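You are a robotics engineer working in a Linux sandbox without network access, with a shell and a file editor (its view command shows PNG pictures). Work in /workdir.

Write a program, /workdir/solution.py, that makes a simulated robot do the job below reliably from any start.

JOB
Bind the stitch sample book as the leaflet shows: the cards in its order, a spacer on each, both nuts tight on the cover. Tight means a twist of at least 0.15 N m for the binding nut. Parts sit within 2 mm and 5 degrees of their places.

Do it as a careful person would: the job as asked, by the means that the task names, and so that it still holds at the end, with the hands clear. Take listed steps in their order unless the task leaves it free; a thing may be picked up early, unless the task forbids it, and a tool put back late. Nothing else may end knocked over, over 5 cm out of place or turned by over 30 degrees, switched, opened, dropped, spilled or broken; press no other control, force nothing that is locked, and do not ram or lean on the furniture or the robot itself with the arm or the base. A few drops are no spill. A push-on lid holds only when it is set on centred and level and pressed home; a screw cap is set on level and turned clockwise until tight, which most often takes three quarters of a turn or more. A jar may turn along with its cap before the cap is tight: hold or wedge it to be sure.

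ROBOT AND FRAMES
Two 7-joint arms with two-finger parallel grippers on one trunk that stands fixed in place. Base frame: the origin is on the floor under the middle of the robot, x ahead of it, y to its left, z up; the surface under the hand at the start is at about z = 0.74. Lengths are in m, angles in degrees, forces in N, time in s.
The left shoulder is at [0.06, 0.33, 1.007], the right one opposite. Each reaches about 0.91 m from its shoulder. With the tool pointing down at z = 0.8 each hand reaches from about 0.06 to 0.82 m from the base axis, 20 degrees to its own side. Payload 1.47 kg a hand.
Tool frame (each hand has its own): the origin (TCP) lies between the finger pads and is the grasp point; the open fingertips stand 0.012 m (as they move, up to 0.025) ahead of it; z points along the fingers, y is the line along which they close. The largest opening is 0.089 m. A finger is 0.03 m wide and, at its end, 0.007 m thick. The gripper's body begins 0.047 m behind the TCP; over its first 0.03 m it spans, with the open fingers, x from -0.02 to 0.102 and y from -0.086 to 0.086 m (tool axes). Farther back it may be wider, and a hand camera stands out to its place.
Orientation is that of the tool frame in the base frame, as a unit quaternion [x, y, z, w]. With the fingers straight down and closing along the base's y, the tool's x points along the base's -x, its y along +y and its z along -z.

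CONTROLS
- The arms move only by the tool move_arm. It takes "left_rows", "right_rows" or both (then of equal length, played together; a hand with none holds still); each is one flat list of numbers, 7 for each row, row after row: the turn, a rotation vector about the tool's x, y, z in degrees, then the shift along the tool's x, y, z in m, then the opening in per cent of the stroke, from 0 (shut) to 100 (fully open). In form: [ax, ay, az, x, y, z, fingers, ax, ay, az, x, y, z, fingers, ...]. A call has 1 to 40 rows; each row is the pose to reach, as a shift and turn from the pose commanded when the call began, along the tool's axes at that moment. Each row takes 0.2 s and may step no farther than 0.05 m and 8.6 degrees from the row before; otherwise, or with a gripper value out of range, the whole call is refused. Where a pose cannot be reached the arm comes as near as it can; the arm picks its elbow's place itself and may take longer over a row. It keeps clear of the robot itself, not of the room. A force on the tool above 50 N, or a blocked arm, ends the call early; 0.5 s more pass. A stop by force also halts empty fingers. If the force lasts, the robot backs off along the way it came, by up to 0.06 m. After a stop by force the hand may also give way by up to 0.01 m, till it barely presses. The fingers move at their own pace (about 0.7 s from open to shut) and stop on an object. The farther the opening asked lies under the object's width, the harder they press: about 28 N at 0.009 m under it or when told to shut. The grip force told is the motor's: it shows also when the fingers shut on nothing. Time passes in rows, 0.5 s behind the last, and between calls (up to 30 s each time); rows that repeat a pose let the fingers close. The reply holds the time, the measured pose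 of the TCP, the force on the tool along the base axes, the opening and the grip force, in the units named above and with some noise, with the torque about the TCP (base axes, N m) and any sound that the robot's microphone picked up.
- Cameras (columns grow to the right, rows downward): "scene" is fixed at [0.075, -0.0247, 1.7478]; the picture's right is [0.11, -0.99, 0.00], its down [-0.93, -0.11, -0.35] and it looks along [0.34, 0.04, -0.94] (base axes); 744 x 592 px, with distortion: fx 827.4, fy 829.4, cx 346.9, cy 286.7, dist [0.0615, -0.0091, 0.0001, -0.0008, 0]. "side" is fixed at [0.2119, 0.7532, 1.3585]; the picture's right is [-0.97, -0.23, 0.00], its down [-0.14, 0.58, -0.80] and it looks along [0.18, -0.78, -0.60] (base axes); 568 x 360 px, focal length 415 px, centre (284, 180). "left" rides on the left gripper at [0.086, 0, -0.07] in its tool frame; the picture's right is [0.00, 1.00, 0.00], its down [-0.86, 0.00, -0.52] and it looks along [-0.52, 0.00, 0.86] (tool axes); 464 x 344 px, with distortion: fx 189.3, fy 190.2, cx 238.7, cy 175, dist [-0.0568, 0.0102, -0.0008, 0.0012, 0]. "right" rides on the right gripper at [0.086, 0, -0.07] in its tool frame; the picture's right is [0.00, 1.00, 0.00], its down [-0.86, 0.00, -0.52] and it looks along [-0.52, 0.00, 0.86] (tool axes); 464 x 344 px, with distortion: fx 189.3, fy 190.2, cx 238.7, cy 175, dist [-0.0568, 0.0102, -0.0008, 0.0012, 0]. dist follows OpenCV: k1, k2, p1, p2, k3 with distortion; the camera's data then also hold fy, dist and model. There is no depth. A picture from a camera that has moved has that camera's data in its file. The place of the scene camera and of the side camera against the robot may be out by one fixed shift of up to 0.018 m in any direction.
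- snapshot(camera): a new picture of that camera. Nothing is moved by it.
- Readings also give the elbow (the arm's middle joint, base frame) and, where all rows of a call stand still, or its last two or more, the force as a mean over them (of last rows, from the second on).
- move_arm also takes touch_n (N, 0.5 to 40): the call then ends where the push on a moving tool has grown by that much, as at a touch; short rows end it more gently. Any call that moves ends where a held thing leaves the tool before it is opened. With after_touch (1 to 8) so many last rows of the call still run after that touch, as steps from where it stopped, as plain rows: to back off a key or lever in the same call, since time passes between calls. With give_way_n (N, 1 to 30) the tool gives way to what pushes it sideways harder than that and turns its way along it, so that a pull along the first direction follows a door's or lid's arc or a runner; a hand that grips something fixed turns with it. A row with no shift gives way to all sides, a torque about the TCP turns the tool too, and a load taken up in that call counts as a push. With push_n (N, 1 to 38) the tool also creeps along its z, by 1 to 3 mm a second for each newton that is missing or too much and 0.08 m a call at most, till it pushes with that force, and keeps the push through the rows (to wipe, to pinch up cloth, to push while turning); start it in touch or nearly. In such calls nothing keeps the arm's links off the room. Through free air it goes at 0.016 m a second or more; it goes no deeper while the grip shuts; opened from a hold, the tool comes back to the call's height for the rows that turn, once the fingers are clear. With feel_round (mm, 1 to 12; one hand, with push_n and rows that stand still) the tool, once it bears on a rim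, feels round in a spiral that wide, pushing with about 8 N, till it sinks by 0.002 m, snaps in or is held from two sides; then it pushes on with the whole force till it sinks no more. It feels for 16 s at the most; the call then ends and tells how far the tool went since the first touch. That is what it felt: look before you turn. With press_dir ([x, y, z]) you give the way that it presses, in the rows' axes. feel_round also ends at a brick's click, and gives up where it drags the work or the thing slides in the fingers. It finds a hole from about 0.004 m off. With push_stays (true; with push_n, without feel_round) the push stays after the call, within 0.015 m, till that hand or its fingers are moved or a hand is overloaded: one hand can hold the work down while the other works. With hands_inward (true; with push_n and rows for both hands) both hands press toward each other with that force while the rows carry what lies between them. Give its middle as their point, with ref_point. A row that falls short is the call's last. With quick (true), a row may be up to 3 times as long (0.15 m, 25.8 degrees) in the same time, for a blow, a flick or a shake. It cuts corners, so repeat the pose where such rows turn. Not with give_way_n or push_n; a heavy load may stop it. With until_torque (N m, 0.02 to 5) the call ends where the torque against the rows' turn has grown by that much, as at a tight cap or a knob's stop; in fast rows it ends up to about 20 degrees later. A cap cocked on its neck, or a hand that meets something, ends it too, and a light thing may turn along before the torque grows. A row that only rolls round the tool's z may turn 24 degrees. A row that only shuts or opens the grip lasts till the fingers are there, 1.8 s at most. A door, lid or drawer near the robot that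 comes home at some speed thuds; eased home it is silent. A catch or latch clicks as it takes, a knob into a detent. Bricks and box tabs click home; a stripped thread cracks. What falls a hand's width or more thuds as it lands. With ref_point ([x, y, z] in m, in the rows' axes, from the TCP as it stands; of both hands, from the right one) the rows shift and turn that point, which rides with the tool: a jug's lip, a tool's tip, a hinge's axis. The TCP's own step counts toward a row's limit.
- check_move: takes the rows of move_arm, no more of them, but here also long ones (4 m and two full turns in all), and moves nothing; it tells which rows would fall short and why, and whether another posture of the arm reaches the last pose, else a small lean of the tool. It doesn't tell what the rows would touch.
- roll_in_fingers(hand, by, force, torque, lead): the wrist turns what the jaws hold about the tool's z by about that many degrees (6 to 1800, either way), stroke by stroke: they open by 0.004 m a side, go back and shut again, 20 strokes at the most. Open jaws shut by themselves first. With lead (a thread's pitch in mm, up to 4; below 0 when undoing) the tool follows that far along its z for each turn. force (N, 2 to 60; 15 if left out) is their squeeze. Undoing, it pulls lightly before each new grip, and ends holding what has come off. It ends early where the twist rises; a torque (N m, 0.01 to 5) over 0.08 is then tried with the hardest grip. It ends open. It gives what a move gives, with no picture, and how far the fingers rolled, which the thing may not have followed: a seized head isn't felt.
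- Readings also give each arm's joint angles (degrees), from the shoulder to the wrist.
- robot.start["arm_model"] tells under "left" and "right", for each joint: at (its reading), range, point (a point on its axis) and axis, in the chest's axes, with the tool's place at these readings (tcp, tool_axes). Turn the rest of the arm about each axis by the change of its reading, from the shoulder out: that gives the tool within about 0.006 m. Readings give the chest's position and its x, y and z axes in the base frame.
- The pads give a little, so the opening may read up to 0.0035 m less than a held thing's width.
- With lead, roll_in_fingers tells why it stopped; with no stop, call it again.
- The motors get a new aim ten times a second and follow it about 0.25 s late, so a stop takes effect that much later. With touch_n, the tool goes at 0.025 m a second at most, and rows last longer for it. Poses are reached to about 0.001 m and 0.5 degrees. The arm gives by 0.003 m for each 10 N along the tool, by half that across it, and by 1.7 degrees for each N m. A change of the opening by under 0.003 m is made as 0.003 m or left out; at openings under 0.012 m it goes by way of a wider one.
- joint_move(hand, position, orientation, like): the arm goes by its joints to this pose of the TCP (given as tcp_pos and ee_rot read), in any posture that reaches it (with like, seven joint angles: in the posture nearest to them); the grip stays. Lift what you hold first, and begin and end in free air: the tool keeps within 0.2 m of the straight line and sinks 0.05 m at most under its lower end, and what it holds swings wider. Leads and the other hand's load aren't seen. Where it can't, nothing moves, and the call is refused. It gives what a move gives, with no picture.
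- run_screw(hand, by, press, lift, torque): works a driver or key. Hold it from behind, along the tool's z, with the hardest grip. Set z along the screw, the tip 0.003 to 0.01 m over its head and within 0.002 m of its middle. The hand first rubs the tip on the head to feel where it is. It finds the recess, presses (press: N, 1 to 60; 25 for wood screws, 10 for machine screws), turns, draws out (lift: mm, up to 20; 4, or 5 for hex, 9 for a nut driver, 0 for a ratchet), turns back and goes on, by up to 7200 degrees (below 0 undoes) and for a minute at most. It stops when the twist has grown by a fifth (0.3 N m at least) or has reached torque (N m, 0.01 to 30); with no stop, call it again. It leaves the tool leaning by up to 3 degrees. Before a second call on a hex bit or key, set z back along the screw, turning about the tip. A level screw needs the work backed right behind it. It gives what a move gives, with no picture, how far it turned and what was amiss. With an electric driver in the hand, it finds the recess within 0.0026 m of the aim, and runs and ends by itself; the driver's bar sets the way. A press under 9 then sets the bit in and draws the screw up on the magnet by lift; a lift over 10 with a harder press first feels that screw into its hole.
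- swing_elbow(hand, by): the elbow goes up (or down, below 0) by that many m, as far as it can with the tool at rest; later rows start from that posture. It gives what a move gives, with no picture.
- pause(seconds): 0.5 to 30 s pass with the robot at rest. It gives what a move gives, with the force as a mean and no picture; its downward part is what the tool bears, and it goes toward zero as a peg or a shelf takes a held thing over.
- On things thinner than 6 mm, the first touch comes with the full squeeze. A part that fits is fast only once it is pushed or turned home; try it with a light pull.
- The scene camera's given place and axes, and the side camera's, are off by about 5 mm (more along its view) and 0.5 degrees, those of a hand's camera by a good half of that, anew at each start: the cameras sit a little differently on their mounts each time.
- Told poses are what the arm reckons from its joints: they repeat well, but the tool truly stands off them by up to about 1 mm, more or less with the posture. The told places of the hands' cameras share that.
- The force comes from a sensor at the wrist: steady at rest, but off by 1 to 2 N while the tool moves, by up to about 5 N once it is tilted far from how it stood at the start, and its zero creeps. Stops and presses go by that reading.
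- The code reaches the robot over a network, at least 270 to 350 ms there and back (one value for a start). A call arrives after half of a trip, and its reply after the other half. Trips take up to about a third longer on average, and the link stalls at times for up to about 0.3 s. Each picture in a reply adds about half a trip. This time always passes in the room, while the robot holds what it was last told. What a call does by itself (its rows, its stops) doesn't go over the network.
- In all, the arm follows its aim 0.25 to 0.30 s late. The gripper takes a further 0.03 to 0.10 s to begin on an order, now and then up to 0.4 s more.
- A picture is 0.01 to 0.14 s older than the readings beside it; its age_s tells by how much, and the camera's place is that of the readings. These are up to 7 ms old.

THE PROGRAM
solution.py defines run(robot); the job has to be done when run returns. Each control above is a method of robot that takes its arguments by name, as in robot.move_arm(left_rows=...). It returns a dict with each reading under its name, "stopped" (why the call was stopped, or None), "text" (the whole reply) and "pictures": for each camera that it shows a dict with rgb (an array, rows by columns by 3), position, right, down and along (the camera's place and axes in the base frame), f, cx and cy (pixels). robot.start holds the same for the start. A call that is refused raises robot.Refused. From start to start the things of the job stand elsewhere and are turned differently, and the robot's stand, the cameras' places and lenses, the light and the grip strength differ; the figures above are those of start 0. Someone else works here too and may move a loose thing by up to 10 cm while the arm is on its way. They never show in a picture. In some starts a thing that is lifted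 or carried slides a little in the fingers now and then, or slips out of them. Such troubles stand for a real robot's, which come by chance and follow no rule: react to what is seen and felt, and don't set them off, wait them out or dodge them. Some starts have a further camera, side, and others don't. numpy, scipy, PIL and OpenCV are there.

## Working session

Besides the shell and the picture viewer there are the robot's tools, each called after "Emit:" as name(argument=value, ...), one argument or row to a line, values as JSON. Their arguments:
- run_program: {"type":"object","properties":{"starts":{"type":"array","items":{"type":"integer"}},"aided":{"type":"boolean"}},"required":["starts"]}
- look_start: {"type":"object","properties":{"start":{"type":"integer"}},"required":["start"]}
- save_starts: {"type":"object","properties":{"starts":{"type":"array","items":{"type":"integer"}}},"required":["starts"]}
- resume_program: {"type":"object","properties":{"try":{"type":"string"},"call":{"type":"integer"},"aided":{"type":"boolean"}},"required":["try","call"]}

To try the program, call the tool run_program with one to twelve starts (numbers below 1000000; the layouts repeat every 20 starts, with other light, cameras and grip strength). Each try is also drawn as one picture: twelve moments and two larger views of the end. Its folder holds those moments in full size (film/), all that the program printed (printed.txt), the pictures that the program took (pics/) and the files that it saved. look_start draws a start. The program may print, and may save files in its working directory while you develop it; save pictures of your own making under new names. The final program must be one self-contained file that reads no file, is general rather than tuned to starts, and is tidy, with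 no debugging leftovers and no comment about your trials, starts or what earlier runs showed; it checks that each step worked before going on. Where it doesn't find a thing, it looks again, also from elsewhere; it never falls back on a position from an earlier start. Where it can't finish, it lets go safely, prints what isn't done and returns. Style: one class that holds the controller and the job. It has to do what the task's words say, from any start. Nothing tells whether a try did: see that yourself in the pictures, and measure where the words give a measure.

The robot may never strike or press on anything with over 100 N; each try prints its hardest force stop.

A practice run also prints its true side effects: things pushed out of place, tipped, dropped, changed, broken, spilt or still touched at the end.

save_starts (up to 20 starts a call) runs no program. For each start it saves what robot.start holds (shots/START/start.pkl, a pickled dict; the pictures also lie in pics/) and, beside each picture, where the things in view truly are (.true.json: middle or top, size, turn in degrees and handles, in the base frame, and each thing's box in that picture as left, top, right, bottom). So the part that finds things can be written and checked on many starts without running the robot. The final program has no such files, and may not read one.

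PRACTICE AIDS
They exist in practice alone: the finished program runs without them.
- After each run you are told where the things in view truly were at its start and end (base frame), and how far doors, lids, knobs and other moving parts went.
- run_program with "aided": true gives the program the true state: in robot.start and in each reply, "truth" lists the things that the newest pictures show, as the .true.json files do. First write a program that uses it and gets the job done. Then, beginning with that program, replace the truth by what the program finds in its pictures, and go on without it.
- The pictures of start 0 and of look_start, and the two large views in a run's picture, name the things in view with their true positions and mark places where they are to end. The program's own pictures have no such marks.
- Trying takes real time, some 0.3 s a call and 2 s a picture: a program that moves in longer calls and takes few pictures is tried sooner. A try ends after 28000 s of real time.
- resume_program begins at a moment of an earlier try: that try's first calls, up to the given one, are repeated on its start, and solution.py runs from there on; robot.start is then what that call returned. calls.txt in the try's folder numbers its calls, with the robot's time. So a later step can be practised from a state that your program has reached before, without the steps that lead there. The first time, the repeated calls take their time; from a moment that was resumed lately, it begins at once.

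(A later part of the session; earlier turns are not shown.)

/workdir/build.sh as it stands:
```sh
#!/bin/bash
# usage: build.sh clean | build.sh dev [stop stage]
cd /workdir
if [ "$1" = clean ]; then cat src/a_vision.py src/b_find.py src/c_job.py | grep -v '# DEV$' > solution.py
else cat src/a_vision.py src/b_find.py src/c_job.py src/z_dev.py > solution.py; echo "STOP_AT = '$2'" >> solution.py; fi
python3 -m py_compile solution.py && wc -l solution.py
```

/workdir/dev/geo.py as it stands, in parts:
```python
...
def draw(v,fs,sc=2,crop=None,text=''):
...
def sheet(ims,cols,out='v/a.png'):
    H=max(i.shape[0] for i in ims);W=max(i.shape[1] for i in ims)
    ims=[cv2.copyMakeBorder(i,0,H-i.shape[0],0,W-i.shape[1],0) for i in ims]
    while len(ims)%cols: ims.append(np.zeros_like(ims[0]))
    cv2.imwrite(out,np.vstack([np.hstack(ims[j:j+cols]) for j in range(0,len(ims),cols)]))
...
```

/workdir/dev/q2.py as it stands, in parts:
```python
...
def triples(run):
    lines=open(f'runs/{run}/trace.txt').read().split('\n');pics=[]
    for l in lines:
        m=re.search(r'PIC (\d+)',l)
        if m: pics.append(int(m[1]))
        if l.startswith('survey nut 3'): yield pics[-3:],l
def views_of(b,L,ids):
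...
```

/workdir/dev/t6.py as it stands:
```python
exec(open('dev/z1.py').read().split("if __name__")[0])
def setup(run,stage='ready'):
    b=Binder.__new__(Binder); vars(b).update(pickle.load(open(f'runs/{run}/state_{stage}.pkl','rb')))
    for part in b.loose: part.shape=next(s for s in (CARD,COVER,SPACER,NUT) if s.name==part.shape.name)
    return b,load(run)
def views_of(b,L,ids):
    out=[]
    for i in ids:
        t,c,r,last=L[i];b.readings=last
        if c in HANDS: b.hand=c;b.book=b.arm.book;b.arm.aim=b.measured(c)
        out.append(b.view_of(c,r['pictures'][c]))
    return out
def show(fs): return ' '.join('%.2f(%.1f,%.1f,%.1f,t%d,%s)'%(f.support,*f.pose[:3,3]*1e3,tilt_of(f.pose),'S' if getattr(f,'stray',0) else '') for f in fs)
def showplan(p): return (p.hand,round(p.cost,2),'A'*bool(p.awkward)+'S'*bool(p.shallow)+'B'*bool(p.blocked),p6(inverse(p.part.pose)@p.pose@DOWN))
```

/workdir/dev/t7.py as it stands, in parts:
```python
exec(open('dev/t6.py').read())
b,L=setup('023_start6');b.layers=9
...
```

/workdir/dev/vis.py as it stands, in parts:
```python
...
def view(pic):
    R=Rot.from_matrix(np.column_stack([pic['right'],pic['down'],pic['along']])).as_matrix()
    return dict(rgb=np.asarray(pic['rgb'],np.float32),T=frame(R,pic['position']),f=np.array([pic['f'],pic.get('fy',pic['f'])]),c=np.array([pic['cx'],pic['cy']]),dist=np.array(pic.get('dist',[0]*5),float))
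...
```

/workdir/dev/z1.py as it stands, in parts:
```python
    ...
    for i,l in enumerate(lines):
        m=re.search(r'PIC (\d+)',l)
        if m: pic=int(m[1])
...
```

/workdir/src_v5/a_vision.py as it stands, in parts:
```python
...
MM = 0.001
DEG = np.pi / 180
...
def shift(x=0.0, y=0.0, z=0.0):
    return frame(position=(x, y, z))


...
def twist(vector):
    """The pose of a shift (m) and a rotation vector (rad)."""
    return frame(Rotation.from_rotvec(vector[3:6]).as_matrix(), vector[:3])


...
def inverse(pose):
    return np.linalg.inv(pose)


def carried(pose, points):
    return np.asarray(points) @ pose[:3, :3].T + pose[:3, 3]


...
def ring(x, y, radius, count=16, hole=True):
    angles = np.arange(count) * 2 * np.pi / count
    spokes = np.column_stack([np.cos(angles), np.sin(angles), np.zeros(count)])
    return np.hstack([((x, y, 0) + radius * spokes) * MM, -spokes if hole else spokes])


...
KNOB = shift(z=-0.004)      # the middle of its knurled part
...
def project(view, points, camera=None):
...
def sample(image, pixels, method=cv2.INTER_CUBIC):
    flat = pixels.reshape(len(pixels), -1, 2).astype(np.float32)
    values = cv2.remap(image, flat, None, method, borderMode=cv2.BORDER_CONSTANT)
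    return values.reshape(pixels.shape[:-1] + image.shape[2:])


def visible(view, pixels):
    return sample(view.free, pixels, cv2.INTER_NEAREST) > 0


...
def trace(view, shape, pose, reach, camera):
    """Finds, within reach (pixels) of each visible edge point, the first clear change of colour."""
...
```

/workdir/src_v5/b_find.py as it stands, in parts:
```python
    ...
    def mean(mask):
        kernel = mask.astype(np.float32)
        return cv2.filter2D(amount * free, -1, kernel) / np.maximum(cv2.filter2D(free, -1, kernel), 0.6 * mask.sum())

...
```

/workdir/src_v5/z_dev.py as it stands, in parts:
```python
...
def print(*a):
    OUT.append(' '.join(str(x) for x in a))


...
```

```bash
cd /workdir; sed -n 215,470p src/a_vision.py; for r in runs/02[34]_*; do echo $r $(grep -c INJECTED $r/trace.txt) $(head -c 100 $r/printed.txt | head -1); done
```

```text
    rgb = np.asarray(picture['rgb'], np.float32)
    free = np.zeros(rgb.shape[:2], np.uint8)
    free[4:-4, 4:-4] = 1
    return SimpleNamespace(
        rgb=rgb, free=free, camera=frame(axes.as_matrix(), picture['position']), maps={},
        focal=np.array([picture['f'], picture.get('fy', picture['f'])]),
        centre=np.array([picture['cx'], picture['cy']]), distortion=np.array(picture.get('dist', np.zeros(5))))


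def project(view, points, camera=None):
    camera = view.camera if camera is None else camera
    local = (np.asarray(points) - camera[:3, 3]) @ camera[:3, :3]
    depth = np.maximum(local[..., 2], 0.002)
    x, y = np.clip(local[..., 0] / depth, -2, 2), np.clip(local[..., 1] / depth, -2, 2)
    k1, k2, p1, p2, k3 = view.distortion
    r = x * x + y * y
    gain = 1 + r * (k1 + r * (k2 + r * k3))
    bent = [x * gain + 2 * p1 * x * y + p2 * (r + 2 * x * x), y * gain + p1 * (r + 2 * y * y) + 2 * p2 * x * y]
    return np.stack(bent, -1) * view.focal + view.centre


def sharpness(view, pose):
    """Pixels per mm at a place."""
    return view.focal[0] * MM / np.linalg.norm(pose[:3, 3] - view.camera[:3, 3])


def slid(view, pose, z):
    """The pose moved along the line of sight to another height."""
    sight = pose[:3, 3] - view.camera[:3, 3]
    return shift(*sight * (z - pose[2, 3]) / sight[2]) @ pose


def sample(image, pixels, method=cv2.INTER_CUBIC):
    flat = pixels.reshape(len(pixels), -1, 2).astype(np.float32)
    values = cv2.remap(image, flat, None, method, borderMode=cv2.BORDER_CONSTANT)
    return values.reshape(pixels.shape[:-1] + image.shape[2:])


def visible(view, pixels):
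    return sample(view.free, pixels, cv2.INTER_NEAREST) > 0


def without(view, *bodies):
    """The view with all that lies behind these convex bodies marked as not to be looked at."""
    free = view.free.copy()
    for corners in bodies:
        ahead = corners[(corners - view.camera[:3, 3]) @ view.camera[:3, 2] > 0.01]
        if len(ahead) > 2:
            hull = cv2.convexHull(np.round(project(view, ahead)).astype(np.int32))
            cv2.fillConvexPoly(free, hull, 0)
            cv2.polylines(free, [hull], True, 0, 3)
    return SimpleNamespace(**{**vars(view), 'free': free, 'maps': {}})


def gripper_bodies(tool, gap):
    inner, tip, wide = gap / 2, fingertip(gap), (-0.016, 0.016)
    finger = [box(wide, (inner, inner + 0.007), (tip - 0.06, tip)),
              box(wide, (inner, inner + 0.014), (tip - 0.06, tip - 0.018)),
              np.vstack([box(wide, (inner + 0.002, inner + 0.028), (tip - 0.06, tip - 0.04)),
                         box(wide, (0.008, 0.075), (-0.07,))])]
    palm = box((-0.03, 0.03), (-0.05, 0.05), (-0.08, -0.059))
    return [carried(tool, corners) for corners in [palm, *finger, *(part * (1, -1, 1) for part in finger)]]


def colour_at(view, points):
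    """The median log colour at these points, or None where too few of them show."""
    pixels = project(view, points)
    pixels = pixels[visible(view, pixels)]
    if len(pixels) < 4:
        return None
    return np.log(np.maximum(np.median(sample(view.rgb, pixels), 0), 0) + 4)


def tint(log_colour):
    """Red against green and yellow against blue, whatever the brightness."""
    red, green, blue = np.moveaxis(log_colour, -1, 0)
    return np.stack([(red - green) / 2 ** 0.5, (red + green - 2 * blue) / 6 ** 0.5], -1)


def rectify(view, plane, xs, ys):
    """The picture laid onto a plane's grid (rows follow ys), and where it shows anything."""
    grid = np.stack(np.meshgrid(xs, ys, [0.0]), -1)[:, :, 0]
    pixels = project(view, carried(plane, grid))
    return np.maximum(sample(view.rgb, pixels, cv2.INTER_LINEAR), 0), visible(view, pixels)


# ---------------------------------------------------------------- fitting shapes to edges

def edge_maps(rgb, free, spread, colour=None):
    """For each of sixteen directions, how clearly (0 to 1) the colour changes across it nearby.
    Where a tint is given, only those edges count that lead off something of that tint."""
    smooth = cv2.GaussianBlur(np.log(rgb + 25), (0, 0), 0.9)
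    gx, gy = (cv2.Sobel(smooth, cv2.CV_32F, *order, scale=0.125) for order in ((1, 0), (0, 1)))
    xx, xy, yy = (gx * gx).sum(2), (gx * gy).sum(2), (gy * gy).sum(2)
    ways = [(np.cos(angle), np.sin(angle)) for angle in np.arange(16) * np.pi / 8]
    across = [np.sqrt(np.maximum(xx * c * c + 2 * xy * c * s + yy * s * s, 0)) for c, s in ways[:8]]
    free = cv2.erode(free.astype(np.uint8), np.ones((5, 5), np.uint8))
    if colour is not None:
        off = np.linalg.norm(tint(np.log(cv2.GaussianBlur(rgb, (0, 0), 0.7) + 4)) - colour, axis=-1)
        alike = np.clip((0.33 - off) / 0.15, 0, 1).astype(np.float32)
    maps = []
    for k, (c, s) in enumerate(ways[:8 if colour is None else 16]):
        clear = np.maximum(across[k % 8] - 1.5 * across[(k + 4) % 8] - 0.008, 0) * free
        clear = (clear / (clear + 0.025)).astype(np.float32)
        if colour is not None:
            clear *= cv2.warpAffine(alike, np.array([[1, 0, 1.8 * c], [0, 1, 1.8 * s]]), alike.shape[::-1])
        maps.append(cv2.GaussianBlur(cv2.dilate(clear, np.ones((spread, spread), np.uint8)), (0, 0), spread / 4))
    return np.array(maps * (16 // len(maps)))


def direction_bin(directions):
    return np.round(np.arctan2(directions[..., 1], directions[..., 0]) / (np.pi / 8)).astype(int) % 16


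def unit(vectors):
    return vectors / (np.linalg.norm(vectors, axis=-1, keepdims=True) + 1e-12)


def nut_outline(eye):
    """Points on a nut's outline as seen from a place in its frame, the outward and the lengthwise directions."""
    sight = unit(eye - KNOB[:3, 3])
    first = unit(np.cross(sight, (1, 0.01, 0)))
    normals = NUT_RIM[:, 3:4] * first + NUT_RIM[:, 4:5] * np.cross(sight, first)
    level = normals * (1, 1, 0)
    corners = NUT_PROFILE[(np.stack([np.linalg.norm(level, axis=-1), normals[..., 2]], -1) @ NUT_PROFILE.T).argmax(-1)]
    return unit(level) * corners[..., :1] + corners[..., 1:] * (0, 0, 1), normals, np.cross(sight, normals)


def seen_edges(view, shape, edges, poses, camera):
    """Edge points for one pose or a stack of them: in the part's frame, as pixels, and the
    unit direction in the picture that leads off the face. Seen from below, the underside counts."""
    axes = np.swapaxes(poses[..., :3, :3], -1, -2)
    eye = np.swapaxes(axes @ (camera[:3, 3] - poses[..., :3, 3])[..., None], -1, -2)
    points = edges[:, :3] - (eye[..., 2:] < 0) * np.array([0, 0, shape.height])
    normals = np.broadcast_to(edges[:, 3:], points.shape).copy()
    tangents = np.cross((0, 0, 1), normals)
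    if shape is NUT:
        rim = slice(len(NUT_RIM))
        points[..., rim, :], normals[..., rim, :], tangents[..., rim, :] = nut_outline(eye)
    places = points @ axes + poses[..., None, :3, 3]
    pixels = project(view, places, camera)
    across = unit(project(view, places + 1e-4 * tangents @ axes, camera) - pixels)[..., ::-1] * (-1, 1)
    side = ((project(view, places + 1e-4 * normals @ axes, camera) - pixels) * across).sum(-1, keepdims=True)
    return points, pixels, np.where(side < 0, -across, across)


def agreement(views, shape, poses, spread):
    """For each of many poses, how well (0 to 1) the shape's edges agree with the pictures."""
    edges = shape.edges[::max(1, len(shape.edges) // 60)]
    scores = np.zeros(len(poses))
    for view in views:
        key = spread, shape.colour is None
        if key not in view.maps:
            view.maps[key] = edge_maps(view.rgb, view.free, spread, shape.colour)
        for first in range(0, len(poses), 2000):
            _, pixels, across = seen_edges(view, shape, edges, poses[first:first + 2000], view.camera)
            column, row = np.moveaxis(np.clip(np.round(pixels), 0, np.array(view.free.shape[::-1]) - 1).astype(int), -1, 0)
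            hits = view.maps[key][direction_bin(across), row, column].sum(1)
            scores[first:first + 2000] += hits / np.maximum(view.free[row, column].sum(1), 0.6 * len(edges))
    return scores / len(views)


def likeliest(views, shape, poses, count=3, spread=3):
    return poses[np.argsort(-agreement(views, shape, poses, spread))[:count]]


def brass_level(profile, on_rim):
    """What falls off along lines that lead out of a nut: yellow or glare at its rim, brightness at its hole."""
    logs = np.log(profile + 4)
    glare = np.maximum(logs[..., 0] - logs[:, -1:, 0], 0)
    return np.where(on_rim[:, None], tint(logs)[..., 1] + 0.5 * glare, logs[..., 0])


def trace(view, shape, pose, reach, camera):
    """Finds, within reach (pixels) of each visible edge point, the first clear change of colour."""
    points, pixels, across = seen_edges(view, shape, shape.edges, pose, camera)
    eye = carried(inverse(pose), camera[:3, 3])
    if shape is NUT:
        edge_on = (np.arange(len(points)) >= len(NUT_RIM)) & (abs(unit(eye)[2]) < 0.5)
    else:
        edge_on = shape.width / MM * sharpness(view, pose) * abs(eye[2]) < 4.5 * np.hypot(eye[1], eye[2])
    shown = visible(view, pixels - 2 * across) & visible(view, pixels + 2 * across) & ~edge_on
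    points, pixels, across = points[shown], pixels[shown], across[shown]
    endwise = np.abs(shape.edges[shown, 3]) > 0.7
    if not shown.any():
        return SimpleNamespace(points=points, pixels=pixels, across=across, endwise=endwise, shown=endwise)
    offsets = steps(reach + 1, 0.25)
    along = across[:, ::-1] * (-1, 1)
    comb = offsets[:, None, None] * across[:, None, None] + steps(0.8, 0.8)[:, None] * along[:, None, None]
    profile = np.maximum(sample(view.rgb, pixels[:, None, None] + comb).mean(2), 0)
    if shape is NUT:
        shine = brass_level(profile, np.flatnonzero(shown) < len(NUT_RIM)) * profile.mean((1, 2))[:, None]
        slope = shine[:, :-4] - shine[:, 4:]
    else:
        outward = shape.edges[shown, 3:]
        neighbours = (cdist(points, points) < 0.0065) & (outward @ outward.T > 0.8)
        profile = np.tensordot(neighbours / neighbours.sum(1, keepdims=True), profile, 1)      # evens out the grain
        slope = np.linalg.norm(profile[:, :-4] - profile[:, 4:], axis=2)
    before, middle, after = slope[:, :-2], slope[:, 1:-1], slope[:, 2:]
    peaks = middle * (middle > before) * (middle >= after)
    clear = peaks > np.maximum(0.45 * peaks.max(1), 0.045 * profile.mean((1, 2)))[:, None]
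    pick = np.arange(len(points)), clear.argmax(1)
    bend = np.minimum(before[pick] - 2 * middle[pick] + after[pick], -1e-9)
    found = offsets[3:-3][pick[1]] + 0.25 * np.clip(0.5 * (before[pick] - after[pick]) / bend, -1, 1)
    keep = clear.any(1)
    return SimpleNamespace(points=points[keep], pixels=(pixels + found[:, None] * across)[keep],
                           across=across[keep], endwise=endwise[keep], shown=endwise)


def fit(views, shape, pose, slack, mount_slack=(0, 0), reaches=(3, 2, 1.2, 0.8), seeds=None):
    """Fits a shape's pose to its edges in one or more views, and with it a camera's mount if asked.

    slack is how far the pose may be off: x, y, z in mm and roll, pitch, yaw in degrees. Edges are
    sought within each of the reaches (mm) in turn, at first round the seeds, if each view has its
    own idea of the pose. The result's support is the share of the visible edges that lie where
    the pose puts them, with those along the shape and across it counted alike.
    """
    scale = np.repeat([MM, DEG, MM, DEG], 3) * np.concatenate([slack, np.repeat(mount_slack, 3)])
    loose = np.flatnonzero(scale)

    def poses(values):
        change = np.zeros(12)
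        change[loose] = values * scale[loose]
        return pose @ twist(change[:6]), twist(change[6:])

    def misses(values):
        part, mount = poses(values)
        return np.concatenate([((project(view, carried(part, seen.points), view.camera @ mount) - seen.pixels)
                                * seen.across).sum(1) for view, seen in zip(views, traces)])

    values = np.zeros(len(loose))
    for reach in np.maximum(np.array(reaches) * max(sharpness(view, pose) for view in views), 1.5):
        part, mount = poses(values)
        traces = [trace(view, shape, seed, reach, view.camera @ mount)
                  for view, seed in zip(views, seeds or [part] * len(views))]
        errors, seeds = misses(values), None
        slopes = np.column_stack([(misses(values + 1e-3 * way) - errors) / 1e-3 for way in np.eye(len(loose))])
        change = np.zeros(len(loose))
        for width in reach * np.array([1, 0.5, 0.3, 0.2, 0.2, 0.2]):
            weighted = slopes.T / (1 + ((errors + slopes @ change) / width) ** 2)
            change = -np.linalg.solve(weighted @ slopes + np.eye(len(loose)), weighted @ errors + values)
        values = values + change
    part, mount = poses(values)
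    agree = np.concatenate([seen.endwise for seen in traces])[np.abs(misses(values)) < 0.6]
    shown, whole = np.concatenate([seen.shown for seen in traces]), np.abs(shape.edges[:, 3]) > 0.7
    shares = [(agree == kind).sum() / max((shown == kind).sum(), 0.45 * (whole == kind).sum() * len(views))
              for kind in (True, False)]
    return SimpleNamespace(shape=shape, pose=part, mount=mount, support=float(np.sqrt(np.prod(shares))))


def best(fits):
    return max(fits, key=lambda found: found.support, default=None)
runs/023_start0 6 Stopped because a nut would not go down its post. Not done: the second nut, trying the first nut aga
runs/023_start10 4 The book is bound and both nuts are tight.
runs/023_start11 3 The book is bound and both nuts are tight.
runs/023_start12 2 The book is bound and both nuts are tight.
runs/023_start15 6 The book is bound and both nuts are tight.
runs/023_start18 3 Stopped because a nut would not go down its post. Not done: the second nut, trying the first nut aga
runs/023_start2 4 Stopped because a nut is nowhere to be seen. Not done: the second nut, trying the first nut again.
runs/023_start6 4 Stopped because a spacer is nowhere to be seen. Not done: spacer 5, the front cover, the first nut,
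runs/023_start7 2 The book is bound and both nuts are tight.
runs/023_start8 5 Stopped because a front cover is nowhere to be seen. Not done: the front cover, the first nut, the s
runs/024_start1 4 The book is bound and both nuts are tight.
runs/024_start13 6 The book is bound and both nuts are tight.
runs/024_start14 3 The book is bound and both nuts are tight.
runs/024_start16 5 The book is bound and both nuts are tight.
runs/024_start17 5 The book is bound and both nuts are tight.
runs/024_start18 4 The book is bound and both nuts are tight.
runs/024_start19 3 The book is bound and both nuts are tight.
runs/024_start2 4 Stopped because the job was taking too long. Not done: the second nut, trying the first nut again.
runs/024_start3 4 The book is bound and both nuts are tight.
runs/024_start4 2 The book is bound and both nuts are tight.
runs/024_start5 4 The book is bound and both nuts are tight.
runs/024_start9 4 The book is bound and both nuts are tight.
```

```bash
cd /workdir; ./build.sh dev '' >/dev/null; cat dev/z1.py | head -30; cat > dev/u1.py <<'EOF'
exec(open('dev/t6.py').read())
import re,glob
FACE=np.vstack([ring(0,0,r,24)[:,:3] for r in (5.5,7.5,9.5)])
def uneven(view,pose):
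    px=project(view,carried(pose,FACE));px=px[visible(view,px)]
    if len(px)<30: return np.nan
    l=np.log(np.maximum(sample(view.rgb,px),0).mean(1)+4)
    return np.subtract(*np.percentile(l,(85,15)))
for d in sorted(glob.glob('runs/02[34]_*')):
    run=d.split('/')[1]
    try: b,L=setup(run,'stacked')
    except Exception as e: continue
    pics=[];out=[]
    for line in open(d+'/trace.txt'):
        m=re.search(r'PIC (\d+)',line)
        if m: pics.append(int(m.group(1)))
        if line.startswith('survey nut 3'):
            for m in re.finditer(r'\(([\d.]+) \[([^\]]+)\] (\d+)\)',line):
                v=np.array([float(x) for x in m.group(2).replace('|','').split()])
                if int(m.group(3))>5: continue
                pose=twist(np.concatenate([v[:3]*MM,v[3:]*DEG]))
                up=shift(*(pose@KNOB)[:3,3])@inverse(KNOB)
                views=views_of(b,L,pics[-3:])
                out.append('p%d%s:%s'%(pics[-1],'D' if pose[2,2]<0 else '','/'.join('%.2f'%uneven(w,up) for w in views)))
    print(run,' '.join(out))
EOF
python3 dev/u1.py
```

```text
exec(open('dev/geo.py').read())
import re,glob
def binder(run):
    b=Binder.__new__(Binder); vars(b).update(pickle.load(open(f'runs/{run}/state_ready.pkl','rb'))); return b
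def vec(s): 
    v=np.array([float(x) for x in s.replace('|',' ').split()]); return np.r_[v[:3]*MM,v[3:]*DEG]
if __name__=='__main__':
  for run in sys.argv[1:]:
    b=binder(run);L=load(run);pic=None;layer=0;rows=[]
    lines=open(f'runs/{run}/trace.txt').read().split('\n')
    print(run)
    for i,l in enumerate(lines):
        m=re.search(r'PIC (\d+)',l)
        if m: pic=int(m[1])
        if l.startswith('jig') and lines[i-1].startswith('held'):
            nxt=next((x for x in lines[i:] if x.startswith('pressed')),None)
            if not nxt: continue
            layer=int(nxt.split()[1]);high=float(nxt.split()[3])
            if len(rows)>16: break
            held=twist(vec(re.findall(r'\[(.*?)\]',lines[i-1])[1]))
            t,c,r,last=L[pic];b.readings=last;b.hand=c;book=b.arm.book
            v=b.view_of(c,r['pictures'][c])
            stack=body(CARD,book@shift(z=(layer+1)*.003),.001,(layer+1)*.003)
            v=without(v,body(LAYERS[layer],held,.001),stack)
            f0=fit([v],JIG,book,(0.3,0.3,0,0,0,0.05),reaches=(2,1.2,.8))
            gs=likeliest([v],JIG,variations(book,steps(4.5,1.5),steps(3,1.5),steps(4,1)),3)
            f=best(fit([v],JIG,g,(2,2,2,0,0,0.1),reaches=(1.5,1.2,.8)) for g in [book,*gs])
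            rows.append(1)
            print(' ',pic,c[0],layer,'j2 %4d'%last[c+'_joint angles'][1],'%.2f'%f0.support,p6(inverse(book)@f0.pose)[[0,1,5]],'%.2f'%f.support,p6(inverse(book)@f.pose)[[0,1,2,5]],'touch %.1f'%(high+.1*layer))
023_start0 p78:0.21/0.19/0.07 p81:0.18/0.16/0.07 p86:0.16/0.16/0.10 p89:0.18/0.16/0.07 p94:0.09/0.08/0.05 p102:0.16/0.19/0.97 p106:0.28/0.18/0.95 p111:0.27/0.30/0.95 p114:0.25/0.28/0.94 p117:0.28/0.33/0.96 p120:0.28/0.32/0.95 p123:0.27/0.33/0.93 p126:0.26/0.31/0.89 p129:0.26/0.33/0.90 p132:0.24/0.25/0.89 p135:0.25/0.33/0.89 p138:0.22/0.18/0.94 p141:0.26/0.36/0.93 p144:0.24/0.23/0.89
023_start10 p58:0.12/0.23/0.05 p61:0.16/0.18/0.06 p69:0.15/0.06/0.15 p72:0.09/nan/nan p76:0.15/0.05/0.15 p81:0.17/0.18/0.07 p86:0.22/0.21/0.06 p90:0.20/0.18/0.07
023_start11 p54:0.08/0.06/0.09 p60:0.06/0.05/0.27 p66:0.08/0.06/0.15 p71:0.07/0.05/0.13 p76:0.18/0.18/0.03 p80:0.18/0.19/0.02 p85:0.18/0.31/0.03 p95:0.16/0.18/0.04
023_start12 p91:0.26/0.06/0.15 p94:0.19/0.15/0.04 p97:0.06/nan/nan p100:0.05/0.04/0.04 p105:0.17/0.14/0.04
023_start15 p87:0.07/0.07/0.06 p90:0.06/0.06/0.06 p93:0.07/0.05/0.12 p96:0.10/0.06/0.20 p101:0.24/0.07/0.14
023_start18 p112:0.04/0.02/0.19 p112:0.20/0.07/0.10 p117:0.02/0.02/0.20 p117:0.27/0.08/0.09 p122:0.16/0.06/0.10 p125:0.27/0.07/0.11 p128:0.26/0.07/0.11 p131:0.27/0.07/0.10 p134:0.24/0.07/0.09 p137:0.23/0.07/0.13 p140:0.26/0.07/0.10 p143:0.25/0.08/0.11 p146:0.26/0.07/0.13 p149:0.24/0.07/0.08 p152:0.24/0.07/0.11 p155:0.25/0.07/0.10 p158:0.28/0.07/0.13 p161:0.25/0.07/0.13 p164:0.26/0.07/0.13 p167:0.25/0.06/0.09
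023_start2 p68:0.17/0.18/0.09 p71:0.05/0.05/0.03 p76:0.06/0.04/0.12 p81:0.17/nan/nan
023_start7 p60:0.13/0.02/0.33 p63:0.04/0.03/0.14 p69:0.03/0.02/0.18 p74:0.21/0.10/0.06 p78:0.15/0.11/0.08 p81:0.24/0.15/0.04 p90:0.16/0.11/0.04
024_start1 p68:0.05/0.06/0.18 p73:0.07/0.06/0.08 p78:0.07/0.05/0.11 p82:0.18/0.24/0.06
024_start13 p104:0.25/0.06/0.13 p108:0.09/0.26/0.13 p111:0.23/0.08/0.11 p116:0.18/0.20/0.02
024_start14 p71:0.05/0.04/0.07 p76:0.04/0.04/0.07 p80:0.05/0.03/0.06 p85:0.08/0.05/0.08
024_start16 p75:0.05/0.04/0.05 p80:0.06/0.05/0.17
024_start17 p68:0.07/0.06/0.13 p73:0.13/0.03/0.44 p78:0.14/0.12/0.08
024_start18 p74:0.03/0.03/0.20 p74:0.20/0.07/0.13 p79:0.17/0.07/0.12 p82:0.36/0.07/0.07 p85:0.09/0.16/0.11
024_start19 p55:0.04/0.04/0.20 p58:0.06/0.04/0.17 p63:0.15/0.06/0.25
024_start2 p85:0.23/0.13/0.06 p88:0.04/0.05/0.41 p93:0.05/0.04/0.11 p98:0.24/0.21/0.41 p101D:0.29/0.13/0.28 p104D:0.29/0.20/0.26 p107D:0.28/0.16/0.33 p110D:0.30/0.16/0.30 p113D:0.29/0.17/0.29 p116:0.29/0.12/0.29 p126:0.38/0.14/0.71 p131:0.33/0.13/0.52 p134:0.29/0.16/0.44 p137:0.30/0.12/0.54 p140:0.36/0.13/0.65 p150:0.38/0.17/0.76 p160:0.35/0.17/0.81
024_start3 p61:0.32/0.14/0.02 p64:0.20/0.12/0.03 p69:0.13/0.10/0.08 p72:0.20/0.08/0.05 p77:0.18/0.14/0.04
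024_start4 p45:0.09/0.12/0.03 p48:0.15/0.12/0.05 p59:1.09/1.23/1.32 p65:0.21/0.11/0.08 p73:0.04/0.04/0.12 p77:0.03/0.03/0.13 p81:0.04/0.04/0.12 p85:0.04/0.04/0.15 p89:0.05/0.03/0.15 p93:0.04/0.04/0.15 p96:0.05/0.04/0.13 p100:0.03/0.03/0.16
024_start5 p78:0.14/0.25/0.03 p81:0.14/0.17/0.07 p86:0.06/0.07/0.34 p89:0.22/0.06/0.07 p92:0.06/0.08/0.39
024_start9 p60:0.14/0.04/0.10 p68:0.19/0.12/0.03
```

```bash
cd /workdir; cat dev/geo.py | head -60; cat > dev/u2.py <<'EOF'
exec(open('dev/t6.py').read())
ims=[]
for run,ids,p in (('024_start2',[114,115,116],(.5724,-.2093,.756)),('024_start2',[124,125,126],(.5731,.0299,.756)),('024_start2',[91,92,93],(.6116,.0292,.758)),('024_start2',[86,87,88],(.3983,-.2566,.758))):
    b,L=setup(run,'stacked')
    for v in views_of(b,L,ids):
        px=project(v,np.array(p));v.free[:]=1
        ims.append(draw(v,[],5,(px[0]-26,px[0]+26,px[1]-26,px[1]+26)))
sheet(ims,6)
EOF
python3 dev/u2.py
```

```text
import sys,pickle,time
exec(''.join(open('src/'+n).read() for n in('a_vision.py','b_find.py','c_job.py','z_dev.py')))
print=real_print
sys.path.insert(0,'dev')
from truth import *
np.set_printoptions(precision=2,suppress=True,linewidth=150)
def tool_of(r,h): return frame(Rotation.from_quat(r[h+'_ee_rot']).as_matrix(),r[h+'_tcp_pos'])
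def hv(e,X=np.eye(4)):
    t,c,r,last=e;v=make_view(r['pictures'][c]);v.camera=v.camera@X
    v.tool=tool_of(last,c);return without(v,*gripper_bodies(v.tool,last[c+'_finger_gap']))
def sv(s,c):
    r=start(s);v=make_view(r['pictures'][c])
    return without(v,*gripper_bodies(tool_of(r,c),r[c+'_finger_gap'])) if c in('left','right') else v
def load(run): return {e[0]:e for e in pickle.load(open(f'runs/{run}/log.pkl','rb'))}
def draw(v,fs,sc=2,crop=None,text=''):
    im=v.rgb.copy();im=255*(im/255)**.75;im[v.free==0]=im[v.free==0]*.7+(25,0,25)
    im=cv2.resize(np.clip(im,0,255).astype(np.uint8)[...,::-1],None,fx=sc,fy=sc,interpolation=cv2.INTER_CUBIC)
    for f in fs:
        px=seen_edges(v,f.shape,f.shape.edges,f.pose,v.camera)[1]
        for p in px: cv2.circle(im,tuple(np.round((p+.5)*sc-.5).astype(int)),0 if sc<2 else 1,(0,0,255),-1)
        if hasattr(f,'support'): cv2.putText(im,'%.2f'%f.support,tuple((px.mean(0)*sc).astype(int)),0,.45,(0,255,255),1)
    if crop: im=im[int(crop[2]*sc):int(crop[3]*sc),int(crop[0]*sc):int(crop[1]*sc)]
    im=np.ascontiguousarray(im);cv2.putText(im,text,(3,14),0,.5,(0,255,0),1)
    return im
def sheet(ims,cols,out='v/a.png'):
    H=max(i.shape[0] for i in ims);W=max(i.shape[1] for i in ims)
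    ims=[cv2.copyMakeBorder(i,0,H-i.shape[0],0,W-i.shape[1],0) for i in ims]
    while len(ims)%cols: ims.append(np.zeros_like(ims[0]))
    cv2.imwrite(out,np.vstack([np.hstack(ims[j:j+cols]) for j in range(0,len(ims),cols)]))
def p6(T): return np.r_[T[:3,3]*1e3,Rotation.from_matrix(T[:3,:3]).as_rotvec()/DEG]
```

View /workdir/v/a.png

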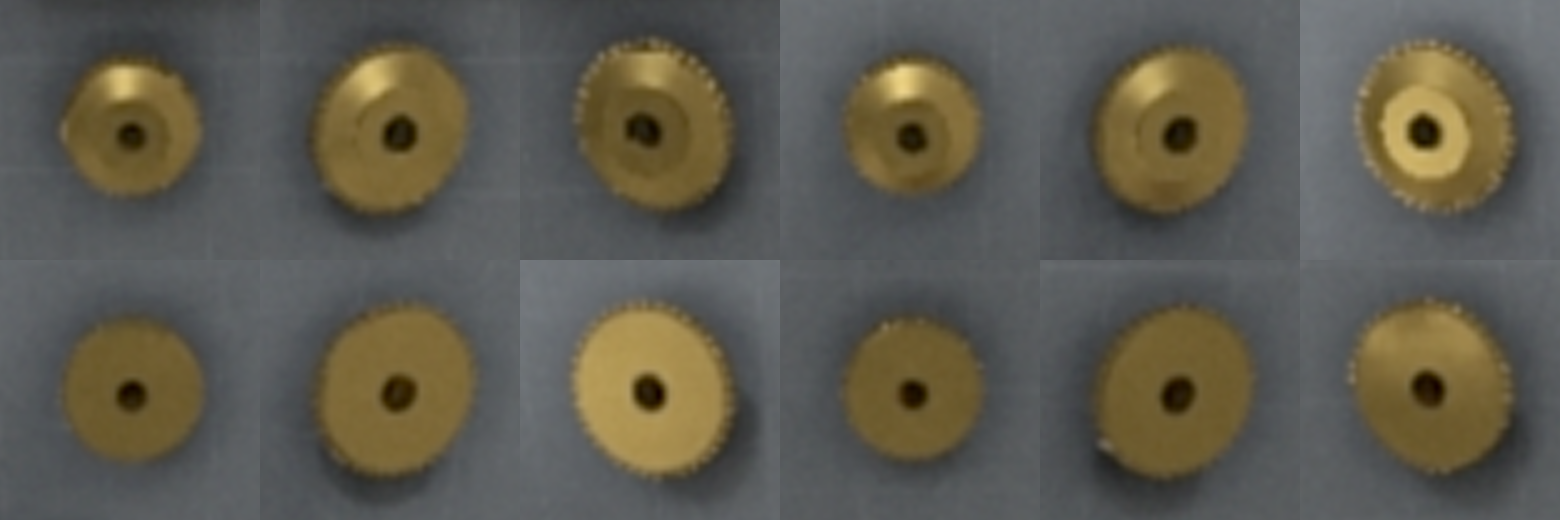

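```bash
cd /workdir; python3 - <<'EOF'
s=open('dev/u1.py').read()
a=s.index('FACE=');b=s.index('for d in sorted')
s=s[:a]+'''FACE=np.vstack([ring(0,0,r,24)[:,:3] for r in (4.5,6,7.5,9)])
def uneven(view,pose):
    px=project(view,carried(pose,FACE));ok=visible(view,px)
    if ok.sum()<60: return np.nan
    l=np.log(np.maximum(sample(view.rgb,px[ok]),0).mean(1)+4)
    x,y,_=FACE[ok].T/.01
    A=np.column_stack([x*0+1,x,y,x*x,x*y,y*y])
    return 100*np.std(l-A@np.linalg.lstsq(A,l,rcond=None)[0])
'''+s[b:].replace("'%.2f'%uneven","'%.1f'%uneven").replace('02[34]_','0[12][0-9]_')
open('dev/u1.py','w').write(s)
EOF
python3 dev/u1.py 2>&1 | cut -c1-420 | tail -60
```

```text
014_start0 p48:3.7/1.9/2.4 p51:3.1/2.8/1.4 p57:1.2/1.3/1.5
014_start14 p44:1.8/0.7/1.4 p50:1.8/1.2/1.4
014_start18 p75:2.4/1.9/1.3 p91:1.7/1.3/1.9
014_start2 p74:2.6/3.1/2.2 p77:4.9/1.8/1.2 p83:2.3/1.2/1.0
014_start3 p49:2.5/1.6/3.0 p52:2.8/1.3/2.8 p58:1.4/2.2/1.5
014_start5 p61:2.5/1.3/1.4 p64:1.4/1.4/0.5 p70:1.9/2.3/2.1
014_start9 p49:2.6/1.4/0.8 p52:1.6/2.4/3.6 p55:4.7/1.6/1.3
017_start11 p43:1.0/1.3/0.8 p49:2.7/1.9/2.2
017_start12 p47:2.8/1.5/0.8 p50:1.0/1.1/1.5 p56:2.3/1.5/0.9 p62:2.1/1.7/1.3 p65:1.7/2.1/1.6 p65:5.3/1.4/19.2 p68:2.2/0.9/1.6 p68:3.4/1.2/1.5 p71:2.9/1.0/1.5 p71:1.1/0.9/1.5 p74:3.9/1.0/1.4 p74:1.6/1.9/0.9 p80:1.3/1.3/1.3 p80:2.4/1.3/1.5 p83:1.4/1.1/1.6 p83:1.4/1.3/nan p86:2.2/1.0/1.3 p89:2.0/1.4/1.4 p89:1.6/2.5/7.6 p92:1.3/1.4/nan p92:2.7/2.0/1.9 p95:1.4/1.8/1.6 p95:3.4/1.3/1.4 p98:1.8/1.4/1.8 p98:2.5/1.4/1.7 p101:2.
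017_start13 p42:1.6/1.5/0.7 p48:1.2/1.2/1.0
017_start15 p47:2.7/2.4/2.1 p50:2.6/2.6/1.2 p56:2.5/2.3/1.9
017_start18 p45:1.2/1.1/1.4 p45:1.2/1.2/0.7 p51:1.3/1.0/1.3 p51:1.7/0.9/0.3 p54:1.2/0.9/1.5 p54:1.1/1.1/0.4 p57:1.6/1.2/0.3 p60:2.1/0.9/0.5 p63:2.3/1.1/0.4 p66:1.7/1.2/0.3 p69:1.9/1.0/0.3 p72:2.2/0.8/0.4 p75:1.8/0.9/0.3 p78:1.9/0.9/0.3 p81:1.9/0.9/0.3 p84:2.0/1.0/0.3 p87:1.8/0.9/0.3 p90:1.4/0.9/0.4
017_start19 p46:1.9/1.2/0.9 p49:1.7/1.1/0.8 p55:1.7/1.2/1.6
017_start4 p56:2.3/2.0/2.2 p59:1.8/1.4/1.7 p65:1.9/1.5/1.4 p72:2.1/1.1/0.5 p72:1.7/1.4/1.7 p75:3.9/1.2/0.7 p78:5.3/1.2/0.5 p78:1.4/1.1/1.5 p81:3.0/1.0/0.7 p81:0.7/nan/nan p87:0.9/nan/nan p87:0.8/nan/nan p90:2.9/1.4/1.9 p90:2.1/2.0/nan p93:2.0/2.3/1.8 p93:2.0/1.7/1.9 p96:1.8/2.1/2.0 p96:2.5/1.2/1.9 p99:2.6/2.7/2.2 p99:2.4/1.5/1.9 p102:2.4/2.3/2.0 p102:nan/2.7/1.7 p105:2.2/1.3/2.0 p108:1.9/1.9/nan p111:2.3/1.6/2.0 p114
017_start6 p45:2.3/2.3/2.7 p48:2.4/1.8/2.1 p48:1.8/1.8/1.6 p57:1.9/2.2/3.1
017_start7 p44:1.6/1.0/0.3 p50:2.7/1.7/1.8 p53:1.1/1.4/1.8 p59:2.0/1.4/0.7
017_start9 p46:0.8/1.1/1.2 p50:0.9/0.7/1.0 p53:2.0/1.5/1.5 p62:2.3/1.3/0.8
018_start0 p58:1.6/2.3/3.5 p61:1.7/2.0/2.4 p64:1.4/1.3/0.9 p69:2.4/1.2/0.7 p74:1.7/3.0/3.1
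018_start8 p76:2.9/2.2/1.1 p81:2.4/1.8/2.6 p86:1.6/2.3/2.8
023_start0 p78:2.2/2.6/3.1 p81:1.6/2.3/3.0 p86:2.3/1.4/2.9 p89:1.6/2.2/2.6 p94:2.0/1.2/1.3 p102:13.4/12.6/18.6 p106:12.5/12.6/18.9 p111:16.3/13.9/21.9 p114:16.6/13.4/20.1 p117:15.4/14.2/19.8 p120:15.9/14.4/20.9 p123:16.7/14.4/20.0 p126:16.6/14.5/19.3 p129:16.0/14.3/19.0 p132:16.6/13.3/19.3 p135:17.0/13.6/19.5 p138:17.4/13.1/21.2 p141:16.4/11.6/20.0 p144:16.9/15.1/19.2
023_start10 p58:2.3/3.1/2.5 p61:1.7/2.3/2.8 p69:1.6/1.2/0.9 p72:1.0/nan/nan p76:1.5/1.6/0.9 p81:1.9/2.0/2.7 p86:2.2/2.0/2.6 p90:1.7/2.1/2.8
023_start11 p54:2.2/1.9/1.3 p60:2.6/2.0/2.4 p66:2.3/2.4/1.4 p71:2.2/2.2/1.7 p76:0.9/1.2/1.0 p80:1.2/1.2/1.0 p85:1.1/1.7/1.0 p95:0.9/0.7/0.8
023_start12 p91:2.8/1.5/1.0 p94:1.1/1.1/1.4 p97:1.6/nan/nan p100:1.9/1.7/1.7 p105:1.1/1.1/1.6
023_start15 p87:2.9/3.5/2.8 p90:2.9/2.7/2.9 p93:3.4/2.4/2.3 p96:3.0/2.4/1.5 p101:3.4/2.3/1.8
023_start18 p112:1.7/1.0/1.5 p112:1.1/1.1/0.6 p117:1.2/1.1/1.8 p117:1.5/1.1/0.6 p122:1.5/1.2/0.7 p125:2.0/1.1/0.8 p128:2.1/0.8/0.7 p131:2.4/1.1/0.8 p134:1.9/1.6/0.6 p137:1.7/0.9/0.7 p140:1.9/1.0/0.7 p143:1.7/1.2/0.7 p146:2.0/1.1/0.6 p149:1.8/1.1/0.6 p152:1.8/1.0/0.7 p155:2.0/1.2/0.7 p158:2.3/1.1/0.7 p161:1.7/1.1/0.7 p164:1.9/1.3/0.8 p167:1.9/1.0/0.7
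023_start2 p68:1.9/2.1/3.8 p71:2.0/1.4/1.6 p76:1.9/1.5/1.1 p81:1.4/nan/nan
023_start7 p60:1.4/1.1/2.4 p63:1.9/1.2/2.3 p69:2.0/1.1/1.8 p74:1.2/1.2/1.7 p78:2.6/1.4/1.2 p81:1.4/1.5/1.6 p90:1.1/1.1/1.8
024_start1 p68:2.5/2.5/3.4 p73:3.3/2.5/2.9 p78:2.7/2.0/2.3 p82:2.0/2.3/2.8
024_start13 p104:1.6/1.7/0.8 p108:1.3/1.8/2.7 p111:1.6/1.7/1.0 p116:1.2/1.7/1.1
024_start14 p71:2.0/1.4/2.1 p76:2.2/1.5/1.8 p80:1.8/1.3/2.1 p85:2.2/1.4/1.4
024_start16 p75:2.5/1.7/2.3 p80:2.8/1.9/2.3
024_start17 p68:1.7/1.4/1.3 p73:1.8/1.6/4.1 p78:1.9/2.3/2.9
024_start18 p74:1.1/1.1/1.8 p74:1.3/1.1/0.6 p79:1.3/1.1/0.6 p82:2.2/1.1/0.5 p85:1.3/0.7/1.5
024_start19 p55:1.6/1.3/1.4 p58:1.6/1.2/1.6 p63:1.7/1.5/2.0
024_start2 p85:1.9/1.8/3.0 p88:1.9/1.6/4.9 p93:1.8/1.4/1.3 p98:11.4/10.3/9.1 p101D:15.2/12.7/11.0 p104D:14.5/13.6/10.0 p107D:14.9/12.8/11.4 p110D:15.4/12.2/10.9 p113D:14.8/12.8/9.9 p116:14.2/11.9/11.5 p126:17.3/12.0/14.6 p131:15.7/12.1/13.7 p134:15.0/12.2/11.7 p137:15.2/11.9/13.3 p140:16.0/11.9/14.3 p150:17.1/12.2/14.7 p160:16.4/12.5/15.9
024_start3 p61:3.1/2.1/0.6 p64:2.2/1.7/0.8 p69:2.0/1.3/1.6 p72:2.2/2.2/1.0 p77:1.1/1.1/1.2
024_start4 p45:2.0/2.0/2.0 p48:1.6/1.5/1.9 p59:33.1/41.6/52.2 p65:2.2/1.6/0.9 p73:1.6/1.4/1.1 p77:1.7/1.4/1.2 p81:1.8/1.5/1.1 p85:1.8/1.3/1.2 p89:1.9/1.5/1.1 p93:1.6/1.5/1.6 p96:2.0/1.6/1.0 p100:1.5/1.4/1.2
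024_start5 p78:1.3/1.7/1.7 p81:1.3/1.9/1.4 p86:2.8/2.4/3.2 p89:4.6/nan/nan p92:2.7/2.4/3.5
024_start9 p60:2.3/1.4/1.2 p68:0.9/0.9/1.0
```

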